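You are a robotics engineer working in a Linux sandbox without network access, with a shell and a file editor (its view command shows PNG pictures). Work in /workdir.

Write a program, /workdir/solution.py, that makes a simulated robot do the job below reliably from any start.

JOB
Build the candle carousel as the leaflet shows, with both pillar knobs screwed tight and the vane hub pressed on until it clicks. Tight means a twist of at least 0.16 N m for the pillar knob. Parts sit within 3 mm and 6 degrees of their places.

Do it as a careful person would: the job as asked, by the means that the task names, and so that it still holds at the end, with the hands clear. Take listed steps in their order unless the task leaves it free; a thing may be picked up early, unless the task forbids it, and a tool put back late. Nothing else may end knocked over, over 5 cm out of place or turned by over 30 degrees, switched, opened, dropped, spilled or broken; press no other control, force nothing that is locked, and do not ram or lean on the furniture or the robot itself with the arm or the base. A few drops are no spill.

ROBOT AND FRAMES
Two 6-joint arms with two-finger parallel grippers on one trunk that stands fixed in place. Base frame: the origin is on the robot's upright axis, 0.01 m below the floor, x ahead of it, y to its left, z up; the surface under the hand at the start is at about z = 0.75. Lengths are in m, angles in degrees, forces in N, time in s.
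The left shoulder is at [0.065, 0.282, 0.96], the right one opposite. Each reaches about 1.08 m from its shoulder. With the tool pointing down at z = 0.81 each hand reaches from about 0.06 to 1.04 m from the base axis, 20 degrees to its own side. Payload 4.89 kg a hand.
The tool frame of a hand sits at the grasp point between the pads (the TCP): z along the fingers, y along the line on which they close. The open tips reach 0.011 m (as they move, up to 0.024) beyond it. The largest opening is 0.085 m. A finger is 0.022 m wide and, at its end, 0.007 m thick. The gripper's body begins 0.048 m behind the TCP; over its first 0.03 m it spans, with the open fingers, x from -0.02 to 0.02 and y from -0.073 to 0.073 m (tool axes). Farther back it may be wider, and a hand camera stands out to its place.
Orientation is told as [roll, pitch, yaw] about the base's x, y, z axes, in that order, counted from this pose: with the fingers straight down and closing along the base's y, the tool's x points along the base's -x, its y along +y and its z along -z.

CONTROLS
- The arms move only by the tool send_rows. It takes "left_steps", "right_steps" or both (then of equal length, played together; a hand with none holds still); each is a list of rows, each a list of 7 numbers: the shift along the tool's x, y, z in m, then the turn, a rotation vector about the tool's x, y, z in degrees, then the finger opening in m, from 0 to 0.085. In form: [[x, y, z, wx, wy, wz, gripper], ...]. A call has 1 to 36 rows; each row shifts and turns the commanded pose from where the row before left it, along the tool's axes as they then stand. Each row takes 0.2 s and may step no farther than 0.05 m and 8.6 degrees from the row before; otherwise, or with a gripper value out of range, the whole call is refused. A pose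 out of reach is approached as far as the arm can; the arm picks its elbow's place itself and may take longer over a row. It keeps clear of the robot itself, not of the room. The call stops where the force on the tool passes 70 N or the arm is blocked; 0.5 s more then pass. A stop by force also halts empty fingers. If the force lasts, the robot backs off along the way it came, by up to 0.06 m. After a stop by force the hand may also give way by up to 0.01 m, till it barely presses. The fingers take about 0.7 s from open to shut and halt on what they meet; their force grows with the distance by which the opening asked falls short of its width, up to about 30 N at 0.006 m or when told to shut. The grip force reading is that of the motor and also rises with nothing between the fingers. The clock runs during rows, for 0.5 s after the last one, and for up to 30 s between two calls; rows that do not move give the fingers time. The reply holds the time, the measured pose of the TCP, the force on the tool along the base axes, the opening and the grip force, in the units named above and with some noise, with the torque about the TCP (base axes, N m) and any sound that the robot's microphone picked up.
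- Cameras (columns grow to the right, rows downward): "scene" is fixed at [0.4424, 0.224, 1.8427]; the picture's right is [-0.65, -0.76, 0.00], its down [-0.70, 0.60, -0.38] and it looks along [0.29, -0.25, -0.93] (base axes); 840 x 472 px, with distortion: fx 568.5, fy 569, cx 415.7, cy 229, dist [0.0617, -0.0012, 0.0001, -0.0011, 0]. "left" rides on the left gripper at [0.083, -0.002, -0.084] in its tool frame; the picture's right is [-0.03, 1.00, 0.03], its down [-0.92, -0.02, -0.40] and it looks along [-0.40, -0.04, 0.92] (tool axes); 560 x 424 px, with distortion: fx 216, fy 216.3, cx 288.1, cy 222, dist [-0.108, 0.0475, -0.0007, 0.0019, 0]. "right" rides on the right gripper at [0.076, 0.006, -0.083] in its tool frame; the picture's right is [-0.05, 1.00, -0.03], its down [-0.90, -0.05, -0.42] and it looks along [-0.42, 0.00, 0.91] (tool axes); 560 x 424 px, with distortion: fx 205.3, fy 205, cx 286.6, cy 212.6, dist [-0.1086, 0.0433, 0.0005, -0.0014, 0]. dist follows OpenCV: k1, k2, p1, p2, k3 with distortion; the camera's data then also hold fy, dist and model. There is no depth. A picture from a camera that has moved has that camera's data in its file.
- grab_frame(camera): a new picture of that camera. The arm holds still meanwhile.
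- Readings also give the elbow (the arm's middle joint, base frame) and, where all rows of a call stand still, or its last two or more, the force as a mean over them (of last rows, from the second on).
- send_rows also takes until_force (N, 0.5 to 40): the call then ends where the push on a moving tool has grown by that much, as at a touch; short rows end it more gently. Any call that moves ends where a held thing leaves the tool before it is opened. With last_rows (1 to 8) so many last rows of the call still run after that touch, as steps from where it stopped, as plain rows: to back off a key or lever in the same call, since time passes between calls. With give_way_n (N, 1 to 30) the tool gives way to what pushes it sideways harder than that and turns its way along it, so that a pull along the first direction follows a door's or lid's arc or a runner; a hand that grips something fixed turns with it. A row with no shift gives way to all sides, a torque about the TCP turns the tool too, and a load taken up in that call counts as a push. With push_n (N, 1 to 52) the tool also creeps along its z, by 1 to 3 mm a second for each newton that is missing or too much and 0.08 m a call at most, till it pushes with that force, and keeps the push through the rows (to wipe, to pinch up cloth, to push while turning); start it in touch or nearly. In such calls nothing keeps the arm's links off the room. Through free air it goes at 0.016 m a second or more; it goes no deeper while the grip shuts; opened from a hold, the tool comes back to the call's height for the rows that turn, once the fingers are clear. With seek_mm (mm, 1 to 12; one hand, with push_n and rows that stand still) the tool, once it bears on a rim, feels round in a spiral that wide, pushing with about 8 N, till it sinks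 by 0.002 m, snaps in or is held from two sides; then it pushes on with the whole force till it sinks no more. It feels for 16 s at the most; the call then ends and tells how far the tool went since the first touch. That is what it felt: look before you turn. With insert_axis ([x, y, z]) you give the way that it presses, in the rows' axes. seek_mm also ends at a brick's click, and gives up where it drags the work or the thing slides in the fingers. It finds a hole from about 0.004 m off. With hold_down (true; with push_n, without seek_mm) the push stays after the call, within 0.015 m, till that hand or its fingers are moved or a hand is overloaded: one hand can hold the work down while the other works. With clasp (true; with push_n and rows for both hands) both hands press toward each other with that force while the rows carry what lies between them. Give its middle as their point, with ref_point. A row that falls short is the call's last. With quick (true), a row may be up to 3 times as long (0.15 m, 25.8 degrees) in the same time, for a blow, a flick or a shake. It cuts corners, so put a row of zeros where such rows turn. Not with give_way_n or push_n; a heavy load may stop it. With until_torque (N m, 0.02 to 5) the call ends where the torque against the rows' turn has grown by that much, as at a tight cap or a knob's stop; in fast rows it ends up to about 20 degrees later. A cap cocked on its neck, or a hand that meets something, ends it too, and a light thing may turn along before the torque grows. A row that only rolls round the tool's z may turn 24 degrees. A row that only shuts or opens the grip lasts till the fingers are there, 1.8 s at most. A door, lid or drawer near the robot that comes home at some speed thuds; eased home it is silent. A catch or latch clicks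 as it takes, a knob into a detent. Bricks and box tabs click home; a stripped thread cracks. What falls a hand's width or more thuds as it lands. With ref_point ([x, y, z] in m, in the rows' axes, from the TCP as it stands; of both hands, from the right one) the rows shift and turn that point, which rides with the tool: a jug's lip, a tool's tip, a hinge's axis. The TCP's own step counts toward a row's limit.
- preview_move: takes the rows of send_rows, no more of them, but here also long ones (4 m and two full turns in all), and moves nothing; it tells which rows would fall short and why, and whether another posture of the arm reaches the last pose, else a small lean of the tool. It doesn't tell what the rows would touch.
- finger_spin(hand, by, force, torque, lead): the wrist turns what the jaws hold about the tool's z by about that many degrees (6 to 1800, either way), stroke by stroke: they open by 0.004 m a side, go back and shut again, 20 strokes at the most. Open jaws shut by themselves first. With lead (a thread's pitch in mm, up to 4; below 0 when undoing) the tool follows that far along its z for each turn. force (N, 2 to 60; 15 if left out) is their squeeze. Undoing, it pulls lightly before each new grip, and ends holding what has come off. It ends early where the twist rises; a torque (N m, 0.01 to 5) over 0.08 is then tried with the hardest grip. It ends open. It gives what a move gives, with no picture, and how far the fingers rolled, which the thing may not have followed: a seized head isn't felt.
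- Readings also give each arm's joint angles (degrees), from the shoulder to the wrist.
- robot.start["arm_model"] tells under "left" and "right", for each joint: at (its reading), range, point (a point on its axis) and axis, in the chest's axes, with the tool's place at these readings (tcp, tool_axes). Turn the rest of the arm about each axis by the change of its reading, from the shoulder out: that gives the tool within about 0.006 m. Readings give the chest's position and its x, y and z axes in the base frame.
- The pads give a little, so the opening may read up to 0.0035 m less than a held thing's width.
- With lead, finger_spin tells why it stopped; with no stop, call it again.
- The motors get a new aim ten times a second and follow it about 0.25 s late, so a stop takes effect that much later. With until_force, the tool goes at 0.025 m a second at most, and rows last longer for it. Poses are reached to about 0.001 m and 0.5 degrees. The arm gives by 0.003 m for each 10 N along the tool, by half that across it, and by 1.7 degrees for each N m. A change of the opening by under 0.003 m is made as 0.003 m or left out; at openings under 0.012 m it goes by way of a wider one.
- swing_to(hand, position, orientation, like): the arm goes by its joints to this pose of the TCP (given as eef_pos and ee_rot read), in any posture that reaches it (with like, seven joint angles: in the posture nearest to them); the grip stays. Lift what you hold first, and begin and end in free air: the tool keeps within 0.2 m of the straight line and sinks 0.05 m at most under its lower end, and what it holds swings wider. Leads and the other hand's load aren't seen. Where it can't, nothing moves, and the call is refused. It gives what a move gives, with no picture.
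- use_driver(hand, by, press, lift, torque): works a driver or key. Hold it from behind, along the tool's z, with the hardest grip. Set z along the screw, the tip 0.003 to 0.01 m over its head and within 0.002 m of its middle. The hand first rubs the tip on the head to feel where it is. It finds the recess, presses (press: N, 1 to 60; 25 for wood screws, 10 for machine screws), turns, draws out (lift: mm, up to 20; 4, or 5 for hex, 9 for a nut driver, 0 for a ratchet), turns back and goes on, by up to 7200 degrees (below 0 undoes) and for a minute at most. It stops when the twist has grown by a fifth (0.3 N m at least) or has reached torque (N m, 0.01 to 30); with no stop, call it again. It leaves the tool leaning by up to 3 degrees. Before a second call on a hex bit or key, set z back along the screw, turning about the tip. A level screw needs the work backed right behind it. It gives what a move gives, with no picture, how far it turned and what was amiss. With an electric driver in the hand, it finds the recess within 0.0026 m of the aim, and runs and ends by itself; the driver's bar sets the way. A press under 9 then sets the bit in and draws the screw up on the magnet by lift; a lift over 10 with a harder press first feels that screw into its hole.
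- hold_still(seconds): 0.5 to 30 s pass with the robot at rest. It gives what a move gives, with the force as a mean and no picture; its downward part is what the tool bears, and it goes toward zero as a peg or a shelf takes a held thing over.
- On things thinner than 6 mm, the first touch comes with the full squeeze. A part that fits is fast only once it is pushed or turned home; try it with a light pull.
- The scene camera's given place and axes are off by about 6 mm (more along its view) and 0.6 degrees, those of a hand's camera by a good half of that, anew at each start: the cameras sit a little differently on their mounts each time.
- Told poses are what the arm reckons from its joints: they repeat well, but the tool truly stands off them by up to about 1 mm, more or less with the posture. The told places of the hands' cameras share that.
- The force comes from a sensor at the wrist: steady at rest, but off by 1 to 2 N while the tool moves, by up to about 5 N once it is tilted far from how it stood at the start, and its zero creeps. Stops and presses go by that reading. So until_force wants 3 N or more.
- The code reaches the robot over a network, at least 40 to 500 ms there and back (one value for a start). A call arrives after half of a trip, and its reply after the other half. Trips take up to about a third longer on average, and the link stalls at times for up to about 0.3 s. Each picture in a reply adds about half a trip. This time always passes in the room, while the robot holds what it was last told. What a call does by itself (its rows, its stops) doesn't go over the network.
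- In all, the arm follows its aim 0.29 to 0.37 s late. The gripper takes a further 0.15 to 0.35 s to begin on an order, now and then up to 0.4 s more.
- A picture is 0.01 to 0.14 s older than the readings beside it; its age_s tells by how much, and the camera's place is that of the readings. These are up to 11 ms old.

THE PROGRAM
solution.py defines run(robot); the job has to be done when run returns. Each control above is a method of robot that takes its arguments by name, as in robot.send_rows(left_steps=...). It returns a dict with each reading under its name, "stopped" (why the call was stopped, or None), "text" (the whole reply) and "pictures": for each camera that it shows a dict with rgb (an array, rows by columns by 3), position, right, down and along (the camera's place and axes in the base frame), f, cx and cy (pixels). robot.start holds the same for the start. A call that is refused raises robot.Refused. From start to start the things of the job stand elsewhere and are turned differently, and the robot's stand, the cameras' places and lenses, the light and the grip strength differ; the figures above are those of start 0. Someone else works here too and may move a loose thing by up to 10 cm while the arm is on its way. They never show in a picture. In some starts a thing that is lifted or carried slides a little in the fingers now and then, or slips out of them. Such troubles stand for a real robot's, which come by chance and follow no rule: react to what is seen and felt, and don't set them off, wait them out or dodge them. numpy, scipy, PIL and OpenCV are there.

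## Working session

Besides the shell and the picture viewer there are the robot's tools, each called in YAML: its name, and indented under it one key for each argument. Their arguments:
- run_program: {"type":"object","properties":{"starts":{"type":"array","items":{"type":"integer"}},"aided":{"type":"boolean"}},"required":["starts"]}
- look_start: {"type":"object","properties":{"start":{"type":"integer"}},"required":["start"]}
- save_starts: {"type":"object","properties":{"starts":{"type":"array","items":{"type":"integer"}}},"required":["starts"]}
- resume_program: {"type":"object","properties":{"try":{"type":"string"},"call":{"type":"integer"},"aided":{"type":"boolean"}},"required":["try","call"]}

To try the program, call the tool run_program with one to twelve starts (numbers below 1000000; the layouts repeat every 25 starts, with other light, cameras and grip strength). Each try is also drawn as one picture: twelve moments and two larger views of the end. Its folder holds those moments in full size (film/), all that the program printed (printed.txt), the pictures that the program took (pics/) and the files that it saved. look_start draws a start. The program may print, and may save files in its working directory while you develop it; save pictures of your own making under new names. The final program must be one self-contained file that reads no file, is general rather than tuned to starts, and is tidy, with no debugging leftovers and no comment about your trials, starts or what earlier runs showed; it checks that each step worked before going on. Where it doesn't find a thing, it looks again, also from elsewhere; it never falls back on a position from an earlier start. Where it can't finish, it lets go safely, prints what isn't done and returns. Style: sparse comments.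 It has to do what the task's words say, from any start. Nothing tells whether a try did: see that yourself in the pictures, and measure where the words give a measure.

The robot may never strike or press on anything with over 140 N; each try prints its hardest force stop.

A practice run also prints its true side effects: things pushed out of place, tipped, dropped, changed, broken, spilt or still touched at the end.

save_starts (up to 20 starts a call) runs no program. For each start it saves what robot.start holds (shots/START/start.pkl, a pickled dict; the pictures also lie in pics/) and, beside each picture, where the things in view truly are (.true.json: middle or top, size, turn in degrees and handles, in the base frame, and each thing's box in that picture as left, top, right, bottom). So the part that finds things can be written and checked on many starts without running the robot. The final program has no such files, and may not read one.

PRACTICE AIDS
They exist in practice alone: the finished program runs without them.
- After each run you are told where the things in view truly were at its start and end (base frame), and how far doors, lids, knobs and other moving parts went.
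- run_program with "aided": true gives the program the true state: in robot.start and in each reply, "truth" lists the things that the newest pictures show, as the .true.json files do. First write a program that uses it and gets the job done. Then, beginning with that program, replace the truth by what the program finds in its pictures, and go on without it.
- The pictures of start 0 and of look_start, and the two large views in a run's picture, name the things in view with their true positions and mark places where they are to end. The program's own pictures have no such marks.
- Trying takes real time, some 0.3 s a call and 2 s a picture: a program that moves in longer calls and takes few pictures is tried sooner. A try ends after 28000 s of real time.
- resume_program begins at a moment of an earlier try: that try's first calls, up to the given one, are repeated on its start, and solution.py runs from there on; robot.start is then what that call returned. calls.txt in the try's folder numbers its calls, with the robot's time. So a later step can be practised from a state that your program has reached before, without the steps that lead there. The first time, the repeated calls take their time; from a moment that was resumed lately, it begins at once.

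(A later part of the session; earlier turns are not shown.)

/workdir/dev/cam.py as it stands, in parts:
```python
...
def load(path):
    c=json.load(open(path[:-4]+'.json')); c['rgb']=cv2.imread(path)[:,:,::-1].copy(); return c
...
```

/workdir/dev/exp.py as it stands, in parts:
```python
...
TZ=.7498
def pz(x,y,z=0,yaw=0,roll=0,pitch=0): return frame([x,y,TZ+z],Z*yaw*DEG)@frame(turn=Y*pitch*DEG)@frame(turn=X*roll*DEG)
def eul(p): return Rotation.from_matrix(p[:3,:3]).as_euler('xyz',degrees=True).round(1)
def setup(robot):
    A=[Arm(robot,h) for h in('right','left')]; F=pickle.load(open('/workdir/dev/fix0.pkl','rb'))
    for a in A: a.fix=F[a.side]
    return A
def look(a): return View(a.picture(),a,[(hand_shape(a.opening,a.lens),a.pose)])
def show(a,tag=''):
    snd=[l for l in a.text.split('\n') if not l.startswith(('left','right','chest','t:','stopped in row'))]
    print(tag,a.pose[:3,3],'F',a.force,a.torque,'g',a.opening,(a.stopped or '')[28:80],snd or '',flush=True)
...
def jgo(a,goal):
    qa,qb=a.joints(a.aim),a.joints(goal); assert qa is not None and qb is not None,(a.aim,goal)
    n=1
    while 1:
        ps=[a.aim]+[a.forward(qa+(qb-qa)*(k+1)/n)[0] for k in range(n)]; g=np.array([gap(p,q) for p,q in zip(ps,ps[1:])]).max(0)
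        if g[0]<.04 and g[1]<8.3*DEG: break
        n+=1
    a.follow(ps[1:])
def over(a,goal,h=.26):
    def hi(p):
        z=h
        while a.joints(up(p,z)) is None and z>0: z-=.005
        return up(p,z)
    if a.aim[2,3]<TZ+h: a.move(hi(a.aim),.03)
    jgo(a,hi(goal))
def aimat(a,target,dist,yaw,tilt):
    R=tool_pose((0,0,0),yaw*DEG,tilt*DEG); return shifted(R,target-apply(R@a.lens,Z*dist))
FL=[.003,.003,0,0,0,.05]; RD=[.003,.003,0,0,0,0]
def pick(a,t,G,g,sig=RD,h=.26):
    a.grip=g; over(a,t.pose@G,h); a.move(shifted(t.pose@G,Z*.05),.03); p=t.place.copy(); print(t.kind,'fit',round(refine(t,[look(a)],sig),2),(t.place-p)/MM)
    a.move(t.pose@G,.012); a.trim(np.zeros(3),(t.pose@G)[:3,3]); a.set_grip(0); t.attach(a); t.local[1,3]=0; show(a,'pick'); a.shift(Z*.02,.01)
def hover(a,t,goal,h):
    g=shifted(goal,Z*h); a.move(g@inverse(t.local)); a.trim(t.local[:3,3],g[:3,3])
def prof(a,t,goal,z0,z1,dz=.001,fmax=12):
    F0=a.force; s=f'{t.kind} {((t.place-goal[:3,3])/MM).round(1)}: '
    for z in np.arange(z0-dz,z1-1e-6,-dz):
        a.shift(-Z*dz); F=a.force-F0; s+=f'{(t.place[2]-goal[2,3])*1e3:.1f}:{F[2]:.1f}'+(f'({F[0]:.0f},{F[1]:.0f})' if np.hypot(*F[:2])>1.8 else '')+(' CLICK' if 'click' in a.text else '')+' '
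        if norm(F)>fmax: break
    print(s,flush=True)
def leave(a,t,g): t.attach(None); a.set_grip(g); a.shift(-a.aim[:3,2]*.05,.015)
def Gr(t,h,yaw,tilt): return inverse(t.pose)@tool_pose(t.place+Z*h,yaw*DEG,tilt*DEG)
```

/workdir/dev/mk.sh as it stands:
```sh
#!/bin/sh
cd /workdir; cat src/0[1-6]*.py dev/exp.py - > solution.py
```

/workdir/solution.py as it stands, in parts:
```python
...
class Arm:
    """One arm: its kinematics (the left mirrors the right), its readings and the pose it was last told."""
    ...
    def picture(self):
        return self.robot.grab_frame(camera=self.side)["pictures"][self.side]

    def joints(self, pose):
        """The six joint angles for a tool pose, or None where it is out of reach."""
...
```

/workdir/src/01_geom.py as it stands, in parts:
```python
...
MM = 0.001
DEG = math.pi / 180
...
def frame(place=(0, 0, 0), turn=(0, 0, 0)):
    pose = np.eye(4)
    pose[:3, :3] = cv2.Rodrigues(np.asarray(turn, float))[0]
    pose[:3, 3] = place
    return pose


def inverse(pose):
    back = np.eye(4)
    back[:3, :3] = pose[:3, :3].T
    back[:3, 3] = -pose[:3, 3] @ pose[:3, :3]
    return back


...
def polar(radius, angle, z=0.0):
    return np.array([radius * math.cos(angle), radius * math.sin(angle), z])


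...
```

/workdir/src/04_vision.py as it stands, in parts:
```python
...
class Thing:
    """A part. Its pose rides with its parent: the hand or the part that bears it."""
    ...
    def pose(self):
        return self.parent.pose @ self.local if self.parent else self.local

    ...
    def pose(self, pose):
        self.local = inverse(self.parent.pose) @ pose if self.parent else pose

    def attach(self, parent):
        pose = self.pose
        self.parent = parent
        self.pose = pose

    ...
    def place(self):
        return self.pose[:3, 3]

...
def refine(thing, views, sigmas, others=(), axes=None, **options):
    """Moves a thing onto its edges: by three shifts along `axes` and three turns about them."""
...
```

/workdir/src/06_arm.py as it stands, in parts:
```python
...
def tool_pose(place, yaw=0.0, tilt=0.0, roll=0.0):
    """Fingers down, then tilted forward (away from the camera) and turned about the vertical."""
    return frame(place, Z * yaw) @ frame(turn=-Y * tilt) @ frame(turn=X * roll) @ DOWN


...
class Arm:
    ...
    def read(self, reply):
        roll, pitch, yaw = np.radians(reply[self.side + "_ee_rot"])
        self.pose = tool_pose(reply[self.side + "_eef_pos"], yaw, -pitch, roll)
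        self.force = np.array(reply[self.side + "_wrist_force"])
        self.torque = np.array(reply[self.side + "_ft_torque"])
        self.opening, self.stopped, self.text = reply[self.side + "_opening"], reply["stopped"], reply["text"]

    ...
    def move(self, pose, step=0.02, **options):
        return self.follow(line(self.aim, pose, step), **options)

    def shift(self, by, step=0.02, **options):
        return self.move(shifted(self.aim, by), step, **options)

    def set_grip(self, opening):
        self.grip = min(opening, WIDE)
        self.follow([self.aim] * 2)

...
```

View /workdir/tmp/a.png

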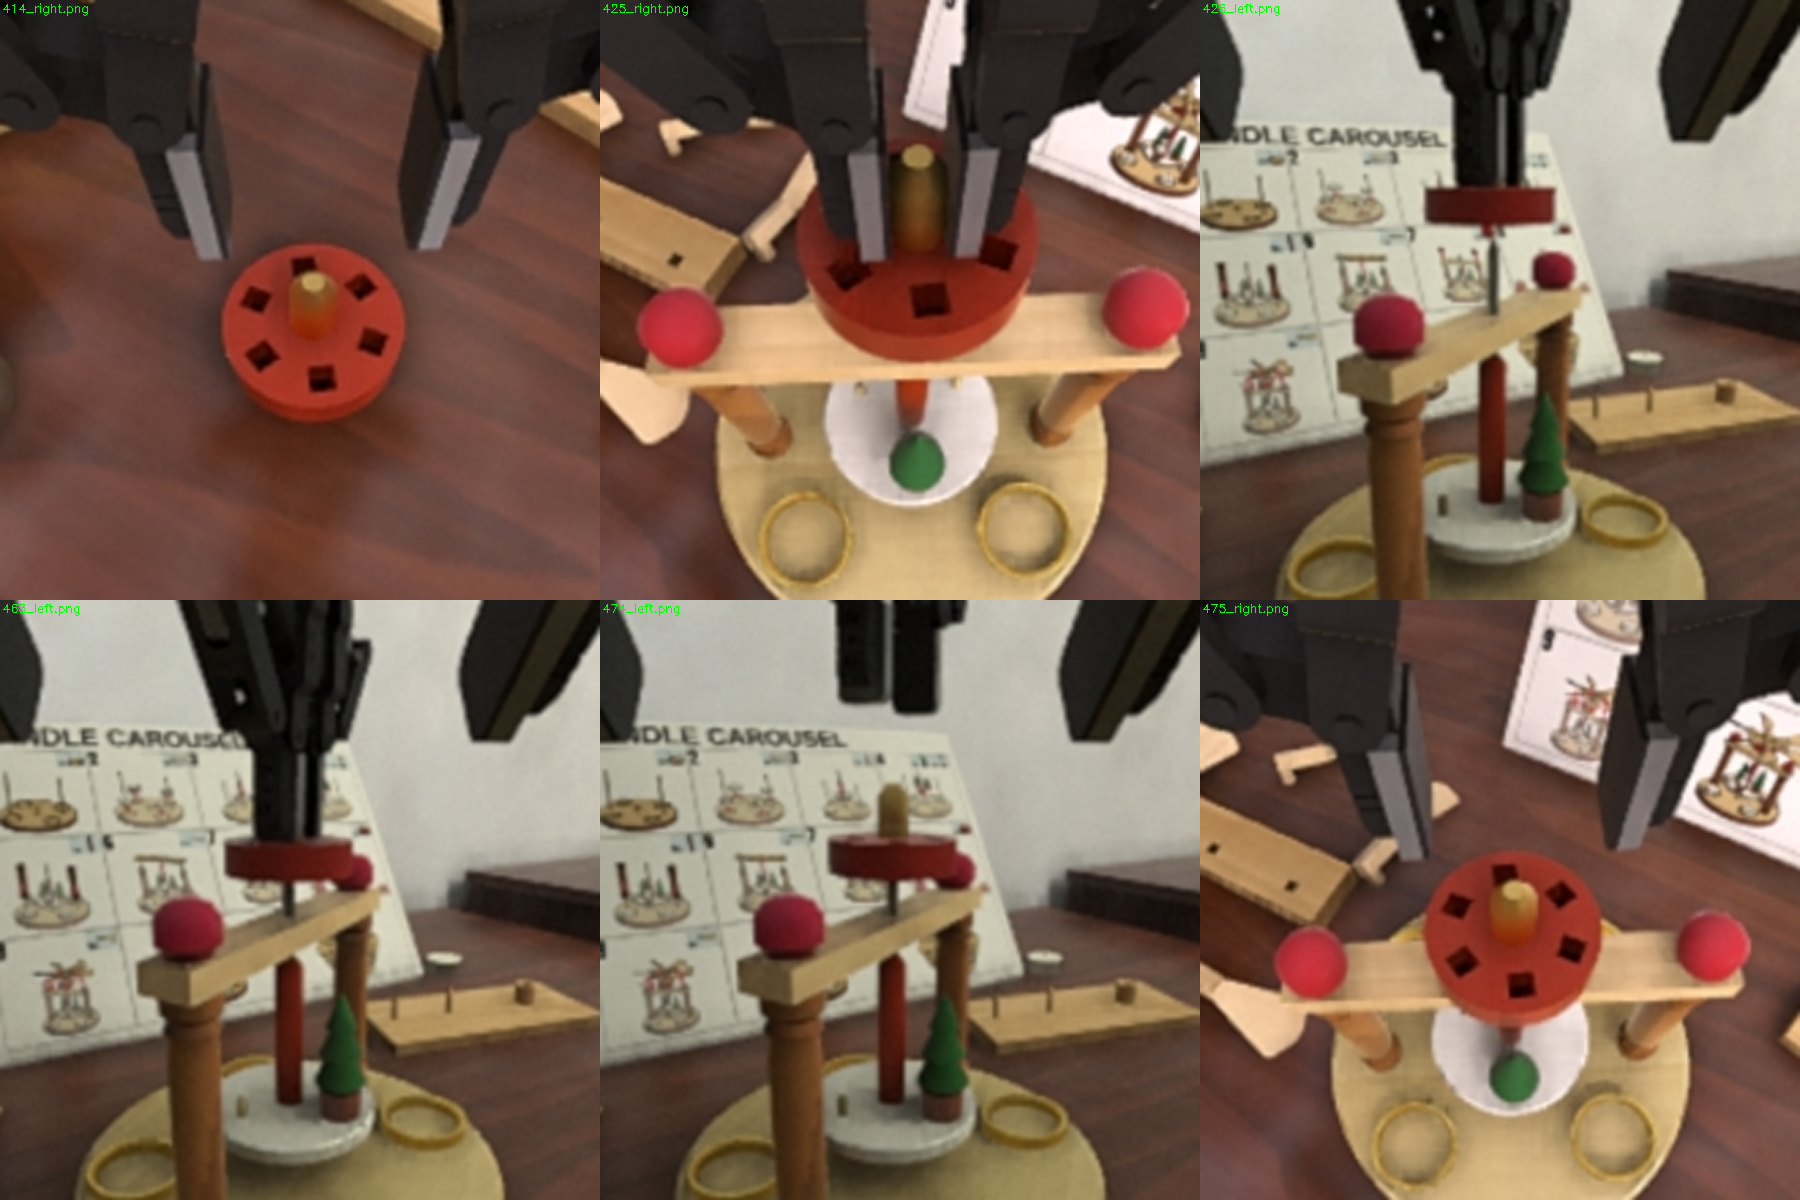

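```bash
cd /workdir/dev && python3 - <<'E'
s=open('exp.py').read()
s=s.replace("""(' CLICK' if 'click' in a.text else '')""","""extra(a)""")
s+='''
def extra(a):
    e=[l for l in a.text.split('\\n') if not l.startswith(('left_','right_','chest','t:','stopped in row'))]
    return f' {e}' if e else ''
'''
open('exp.py','w').write(s)
E
./mk.sh <<'E'
def run(robot):
    a,l=setup(robot)
    B=Thing('base',pz(.8132,.0002,0,-61.3)); T=Thing('turntable',pz(.8132,.0002,.022,-31.9)); C=Thing('crossbar',B.pose@frame(Z*.134))
    t=Thing('hub',pz(.7155,-.2404,0,34)); pick(a,t,Gr(t,.040,29,0),.04,FL,h=.24)
    goal=frame((.8129,.0002,TZ+.18),Z*34*DEG); over(a,goal@inverse(t.local),.24); hover(a,t,goal,.003); a.shift(-Z*.013,until_force=4)
    for fm in(7,14,28):
        prof(a,t,goal,-.01,-.05,.001,fmax=fm); a.shift(Z*(.008+fm/1500)); show(a,'pull'); T.pose=pz(.8132,.0002,.026,-31.9)
        print('T',refine(T,[look(l)],[.0005,.0005,.01,0,0,0],[B,C,t]),(T.place[2]-TZ)/MM); a.shift(-Z*.005)
    leave(a,t,.04); t.pose=frame((.8129,.0002,TZ+.166),Z*34*DEG); print('hub',refine(t,[look(l),look(a)],[.002]*3+[.03]*3,[C]),t.place,eul(t.pose))
    print(a.text)
    jgo(a,tool_pose((.6,-.4,1.0),0,.3))
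E
```

```text
(no output)
```

resume_program:
  try: "018_start0"
  call: 357
  aided: true

```text
start 0: the program ran to its end; ended at 811 s after 69 calls; force stops 0; side effects: none; picture: runs/021_start0/film.png
truly, at the start (base frame, m): carousel base middle [0.814, 0.0, 0.828], turned -112.0 degrees; turntable middle [0.871, -0.291, 0.841], turned -156.0 degrees; snowman middle [0.79, -0.451, 0.78], turned 172.0 degrees; fir tree middle [0.803, -0.23, 0.78], turned -24.0 degrees; fir tree middle [0.745, -0.362, 0.78], turned -88.0 degrees; pillar middle [0.913, -0.175, 0.818], turned 172.0 degrees; pillar middle [0.904, -0.233, 0.818], turned -43.0 degrees; crossbar middle [0.686, 0.061, 0.756], turned -101.0 degrees; vane middle [0.753, 0.45, 0.756], turned -86.0 degrees; vane middle [0.651, 0.302, 0.761], turned -105.0 degrees; vane middle [0.762, 0.176, 0.756], turned -90.0 degrees; vane middle [0.893, 0.326, 0.772], turned 0.0 degrees; vane middle [0.972, 0.23, 0.756], turned -41.0 degrees; vane middle [0.93, 0.143, 0.756], turned -3.0 degrees; cream tealight middle [0.7, -0.485, 0.758], turned -44.0 degrees; cream tealight middle [1.027, -0.339, 0.758], turned -135.0 degrees
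truly, at the end (base frame, m): carousel base middle [0.814, 0.0, 0.828], turned -61.0 degrees; turntable middle [0.814, 0.0, 0.851], turned -180.0 degrees; snowman middle [0.79, -0.451, 0.78], turned 172.0 degrees; fir tree middle [0.791, -0.013, 0.831], turned -23.0 degrees; fir tree middle [0.746, -0.362, 0.78], turned -88.0 degrees; pillar middle [0.849, -0.064, 0.828], turned 175.0 degrees; pillar middle [0.778, 0.065, 0.828], turned -51.0 degrees; crossbar middle [0.814, 0.001, 0.89], turned -61.0 degrees; vane middle [0.753, 0.45, 0.756], turned -86.0 degrees; vane middle [0.651, 0.302, 0.761], turned -105.0 degrees; vane middle [0.762, 0.176, 0.756], turned -90.0 degrees; vane middle [0.893, 0.326, 0.772], turned 0.0 degrees; vane middle [0.972, 0.23, 0.756], turned -41.0 degrees; vane middle [0.93, 0.143, 0.756], turned -3.0 degrees; cream tealight middle [0.7, -0.485, 0.758], turned -44.0 degrees; cream tealight middle [1.027, -0.339, 0.758], turned -135.0 degrees
right joints allow a turn about the tool's z of: [180.0, -160.0]"] -12.9:0.9 ["right joints allow a turn about the tool's z of: [180.0, -160.0]"] -12.9:2.5 ["right joints allow a turn about the tool's z of: [180.0, -160.0]"] -13.0:4.7 ["right joints allow a turn about the tool's z of: [180.0, -160.0]"] -13.0:6.2 ["right joints allow a turn about the tool's z of: [180.0, -160.0]"] -13.0:8.0 ["right joints allow a turn about the tool's z of: [180.0, -160.0]"] -13.1:9.5 ["right joints allow a turn about the tool's z of: [180.0, -160.0]"] -13.1:11.1 ["right joints allow a turn about the tool's z of: [180.0, -160.0]"] -13.2:12.7 ["right joints allow a turn about the tool's z of: [180.0, -160.0]"] -13.2:14.4 ["right joints allow a turn about the tool's z of: [180.0, -160.0]"] -13.3:16.5 ["right joints allow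 a turn about the tool's z of: [180.0, -160.0]"] -13.3:16.1 ["right joints allow a turn about the tool's z of: [180.0, -160.0]"] -13.4:18.2 ["right joints allow a turn about the tool's z of: [180.0, -160.0]"] -14.2:18.5(-2,-1) ["right joints allow a turn about the tool's z of: [180.0, -160.0]", 'heard: snap'] -14.2:19.7(-2,-1) ["right joints allow a turn about the tool's z of: [180.0, -160.0]"] -14.3:21.2(-2,-1) ["right joints allow a turn about the tool's z of: [180.0, -160.0]"] -14.3:23.1(-2,-1) ["right joints allow a turn about the tool's z of: [180.0, -160.0]"] -14.3:24.6(-2,-1) ["right joints allow a turn about the tool's z of: [180.0, -160.0]"] -14.3:28.3(-2,-1) ["right joints allow a turn about the tool's z of: [180.0, -160.0]"] 
pull [0.8133 0.0003 0.9629] F [-0.9 -0.5 -6.3] [ 0.05 -0.15 -0.02] g 0.0141  
T 0.6178857702721855 30.280249921431412
hub 0.7587298267701788 [ 0.8133 -0.0003  0.9156] [-0.1 -0.9 33.4]
t: 806.8
left_eef_pos: [0.6885, 0.0877, 0.9755]
left_ee_rot: [0.2, -54.8, -30.1]
left_wrist_force: [-1.1, -1.9, 0.0]
left_ft_torque: [0.13, -0.22, 0.35]
left_opening: 0.0852
left_grasp_force: 0.0
left_joint angles: [12.0, 26.6, 0.0, 114.6, 194.7, 75.4, -10.7]
left_elbow: [0.245, 0.3741, 1.34]
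right_eef_pos: [0.8126, -0.0001, 1.0106]
right_ee_rot: [0.1, -0.8, 29.3]
right_wrist_force: [-0.8, -0.2, 0.4]
right_ft_torque: [0.04, -0.09, -0.02]
right_opening: 0.0396
right_grasp_force: 0.1
right_joint angles: [20.2, 58.5, 0.0, 21.3, 80.6, 89.8, -9.1]
right_elbow: [0.3979, -0.289, 1.182]
right joints allow a turn about the tool's z of: [180.0, -160.0]
chest position: [-0.0001, 0.0001, 0.9599]
chest axes: [[1.0, 0.0, 0.0], [0.0, 1.0, 0.0], [0.0, 0.0, 1.0]]
```

```bash
cd /workdir/dev && sed -i "s/('left_','right_','chest'/('left','right','chest'/" exp.py && tail -1 ../runs/021_start0/calls.txt && ./mk.sh <<'E'
def run(robot):
    r,a=setup(robot)
    H=Thing('hub',pz(.8133,-.0003,.166,33.4)); done=[]
    jgo(r,aimat(r,H.place,.27,45,50))
    for p,hole,gy,g in((pz(.8469,.3256,.0219,-.3,-1.9,2.9),1,0,.024),(pz(.7478,.4957,.0115,-86.2,-35.3,8.4),2,180,.02),(pz(.762,.222,.0115,-90,-35.3,8.4),3,180,.02)):
        t=Thing('vane',p); G=tool_pose((.012,0,.0268),gy*DEG)
        a.grip=.05; over(a,tool_pose(t.middle+Z*.1),.24); a.move(tool_pose(t.middle+Z*.08)); V=[look(a)]
        a.grip=g; jgo(a,t.pose@G@frame(-Z*.05)); V.append(look(a)); print('vane',refine(t,V,[.005]*3+[.1]*3,reaches=(12,8,6,4,3,2,2)),t.place,eul(t.pose))
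        a.move(t.pose@G@frame(-Z*.015)); a.move(t.pose@G,until_force=4); show(a,'at'); a.set_grip(0); show(a,'grip'); t.attach(a); a.shift(Z*.02,.005); show(a,'lift')
        print('  local',t.local[:3,3],eul(t.local@G))
        goal=lambda:H.pose@frame(polar(.02,hole*60*DEG,.0147),Z*hole*60*DEG)
        over(a,goal()@inverse(t.local),.27); hover(a,t,goal(),.017); V=[look(a),look(r)]
        print('  H',refine(H,V,[.001,.001,.001,.01,.01,.3],[t]+done),H.place,eul(H.pose),'v',refine(t,V,[.002]*3+[.05]*3,[H]+done),t.local[:3,3],eul(t.local@G))
        hover(a,t,goal(),.014); prof(a,t,goal(),.014,-.01,.001,fmax=9); look(r); t.attach(H); a.set_grip(.018); a.shift(Z*.04,.01); V=[look(a),look(r)]; done.append(t)
        print('  H',refine(H,V,[.001,.001,.001,.01,.01,.3],done),H.place,eul(H.pose),'v',refine(t,V,[.002]*3+[.05]*3,[H]+done),(inverse(goal())@t.pose)[:3,3],eul(inverse(goal())@t.pose))
E
```

```text
426 811.3 s send_rows
```

resume_program:
  try: "021_start0"
  call: 426
  aided: true

```text
start 0: the program crashed; ended at 930 s after 93 calls; force stops 0; side effects: none; picture: runs/022_start0/film.png
truly, at the start (base frame, m): carousel base middle [0.814, 0.0, 0.828], turned -112.0 degrees; turntable middle [0.871, -0.291, 0.841], turned -156.0 degrees; snowman middle [0.79, -0.451, 0.78], turned 172.0 degrees; fir tree middle [0.803, -0.23, 0.78], turned -24.0 degrees; fir tree middle [0.745, -0.362, 0.78], turned -88.0 degrees; pillar middle [0.913, -0.175, 0.818], turned 172.0 degrees; pillar middle [0.904, -0.233, 0.818], turned -43.0 degrees; crossbar middle [0.686, 0.061, 0.756], turned -101.0 degrees; vane middle [0.753, 0.45, 0.756], turned -86.0 degrees; vane middle [0.651, 0.302, 0.761], turned -105.0 degrees; vane middle [0.762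, 0.176, 0.756], turned -90.0 degrees; vane middle [0.893, 0.326, 0.772], turned 0.0 degrees; vane middle [0.972, 0.23, 0.756], turned -41.0 degrees; vane middle [0.93, 0.143, 0.756], turned -3.0 degrees; cream tealight middle [0.7, -0.485, 0.758], turned -44.0 degrees; cream tealight middle [1.027, -0.339, 0.758], turned -135.0 degrees
truly, at the end (base frame, m): carousel base middle [0.814, 0.0, 0.828], turned -61.0 degrees; turntable middle [0.813, 0.001, 0.851], turned -178.0 degrees; snowman middle [0.79, -0.451, 0.78], turned 172.0 degrees; fir tree middle [0.791, -0.013, 0.831], turned -22.0 degrees; pillar middle [0.849, -0.064, 0.828], turned 175.0 degrees; pillar middle [0.778, 0.065, 0.828], turned -51.0 degrees; crossbar middle [0.814, 0.001, 0.89], turned -61.0 degrees; vane middle [0.752, 0.029, 0.931], turned 155.0 degrees; vane middle [0.651, 0.302, 0.761], turned -105.0 degrees; vane middle [0.762, 0.176, 0.756], turned -90.0 degrees; vane middle [0.806, 0.067, 0.931], turned 95.0 degrees; vane middle [0.972, 0.23, 0.756], turned -41.0 degrees; vane middle [0.93, 0.143, 0.756], turned -3.0 degrees; cream tealight middle [1.027, -0.339, 0.758], turned -135.0 degrees; cream tealight middle [0.673, -0.09, 0.758], turned 21.0 degrees; cream tealight middle [0.642, -0.143, 0.758], turned -32.0 degrees
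.2  0.2] [-0.05 -0.11  0.01] g 0.012  
lift [0.8605 0.3251 0.8171] F [-0.1 -0.1 -0.6] [ 0.    0.   -0.03] g 0.012  
  local [0.0129 0.0013 0.0267] [-0.2 -0.1 -0.1]
  H 0.7708203719230041 [ 0.8128 -0.0005  0.9156] [ 0.1 -0.3 33.6] v 0.6563787461420563 [ 0.0126 -0.0001  0.0273] [ 1.3 -0.8  1.5]
vane [-0.3 -0.1 15.2]: 14.0:-0.6 13.0:-0.5 11.8:0.0 10.9:0.1 10.1:-0.6 8.9:-0.7 7.8:0.3 6.8:-0.2 5.9:-0.1 5.4:1.1 4.0:1.2 3.1:1.4 2.4:0.9 1.4:0.7 0.7:1.8 0.7:3.2 0.7:5.4 0.6:7.0 0.6:8.5(-0,2) 0.6:8.5(-0,2) 0.5:11.6(-0,3) 
  H 0.7691912833931003 [0.8124 0.0012 0.9155] [-0.5 -0.2 35.7] v 0.6498930483290971 [ 0.0008 -0.0004 -0.0007] [-2.4  2.2 -0.4]
vane 0.8454302060920549 [0.7477 0.4956 0.7616] [-35.9   8.7 -86.1]
at [0.7644 0.4802 0.78  ] F [0.5 1.8 1.4] [-0.23 -0.01  0.13] g 0.0201  
grip [0.7645 0.4801 0.78  ] F [0.4 1.8 1.7] [-0.23 -0.05  0.13] g 0.012  
lift [0.7644 0.4806 0.7994] F [0.6 1.7 0.6] [-0.24  0.06  0.13] g 0.012  
  local [-0.0138  0.0006  0.0259] [-0.1 -0.3 -0.2]
  H 0.6679305452068108 [0.8124 0.001  0.9157] [-0.9 -0.3 35.2] v 0.5918447861021144 [-0.014  -0.0003  0.0259] [ 0.3 -0.4  0.6]
vane [ 0.1 -0.1 13.2]: 13.3:0.0 12.5:0.1 11.3:-0.5 10.2:-0.2 9.2:-0.1 8.3:0.0 7.5:0.0 6.3:-0.4 5.1:0.0 4.3:-0.2 3.3:0.1 2.3:-0.3 1.2:-0.2 0.7:1.1 0.7:3.9 0.7:6.0 0.7:7.6 0.3:9.3(-1,1) 
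  H 0.6878304391515546 [0.8123 0.0009 0.9158] [-0.9 -0.3 33.8] v 0.6601496292487179 [0.0004 0.0009 0.0013] [0.5 3.3 0.6]
Traceback (most recent call last):
  File "solution.py", line 638, in run
    a.grip=g; jgo(a,t.pose@G@frame(-Z*.05)); V.append(look(a)); print('vane',refine(t,V,[.005]*3+[.1]*3,reaches=(12,8,6,4,3,2,2)),t.place,eul(t.pose))
              ~~~^^^^^^^^^^^^^^^^^^^^^^^^^^
  File "solution.py", line 597, in jgo
    qa,qb=a.joints(a.aim),a.joints(goal); assert qa is not None and qb is not None,(a.aim,goal)
                                                 ^^^^^^^^^^^^^^^^^^^^^^^^^^^^^^^^^
AssertionError: (array([[-1.    , -0.    ,  0.    ,  0.7638],
       [ 0.    ,  1.    , -0.    ,  0.1759],
       [-0.    , -0.    , -1.    ,  0.837 ],
       [ 0.    ,  0.    ,  0.    ,  1.    ]]), array([[-0.    , -0.8161, -0.5779,  0.8064],
       [-0.9893, -0.0844,  0.1192,  0.201 ],
       [-0.1461,  0.5717, -0.8074,  0.8216],
       [ 0.    ,  0.    ,  0.    ,  1.    ]]))
```

```bash
cd /workdir/dev && ./mk.sh <<'E'
SURVEY=[(.70,-.50,0,0),(.88,-.52,0,20),(.84,-.42,90,25),(.88,-.25,10,20),(.82,-.28,-90,10),(.85,-.05,30,20),(.70,-.08,0,-5),(.68,-.25,165,0)]
def run(robot):
    A=[Arm(robot,h) for h in('right','left')]; out=[]
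    park=lambda a:jgo(a,tool_pose(np.array([.55,-.45,1.05])*a.mirror))
    for a in A: park(a)
    for a in A:
        for x,y,yaw,tilt in SURVEY:
            jgo(a,tool_pose(np.array([x,y,1.0])*a.mirror,yaw*DEG*a.mirror[1],tilt*DEG)); out.append(dict(a.picture(),tool=a.pose,g=a.opening,hand=a.side))
        park(a)
    pickle.dump(out,open('survey.pkl','wb'))
E
python3 - <<'E'
exec(open('/workdir/solution.py').read())
class R:
    start=pickle.load(open('/workdir/shots/0/start.pkl','rb'))
    def grab_frame(s,camera): return s.start
a=Arm(R(),'right')
for x,y,yaw,tilt in SURVEY: q=a.joints(tool_pose([x,y,1.0],yaw*DEG,tilt*DEG)); print(q if q is None else np.degrees(q).round())
E
```

```text
[-19.  21.  85. 107.  90. -19.]
[-18.  38.  68. 124.  84. -17.]
[ -17.   42.   54.   88.   66. -109.]
[  2.  39.  65. 124.  87.  -8.]
[  4.  41.  55.  95. 100.  94.]
[ 15.  45.  56. 119.  85. -14.]
[17. 35. 64. 94. 89. 17.]
[   3.   21.   86.  107.   90. -162.]
```

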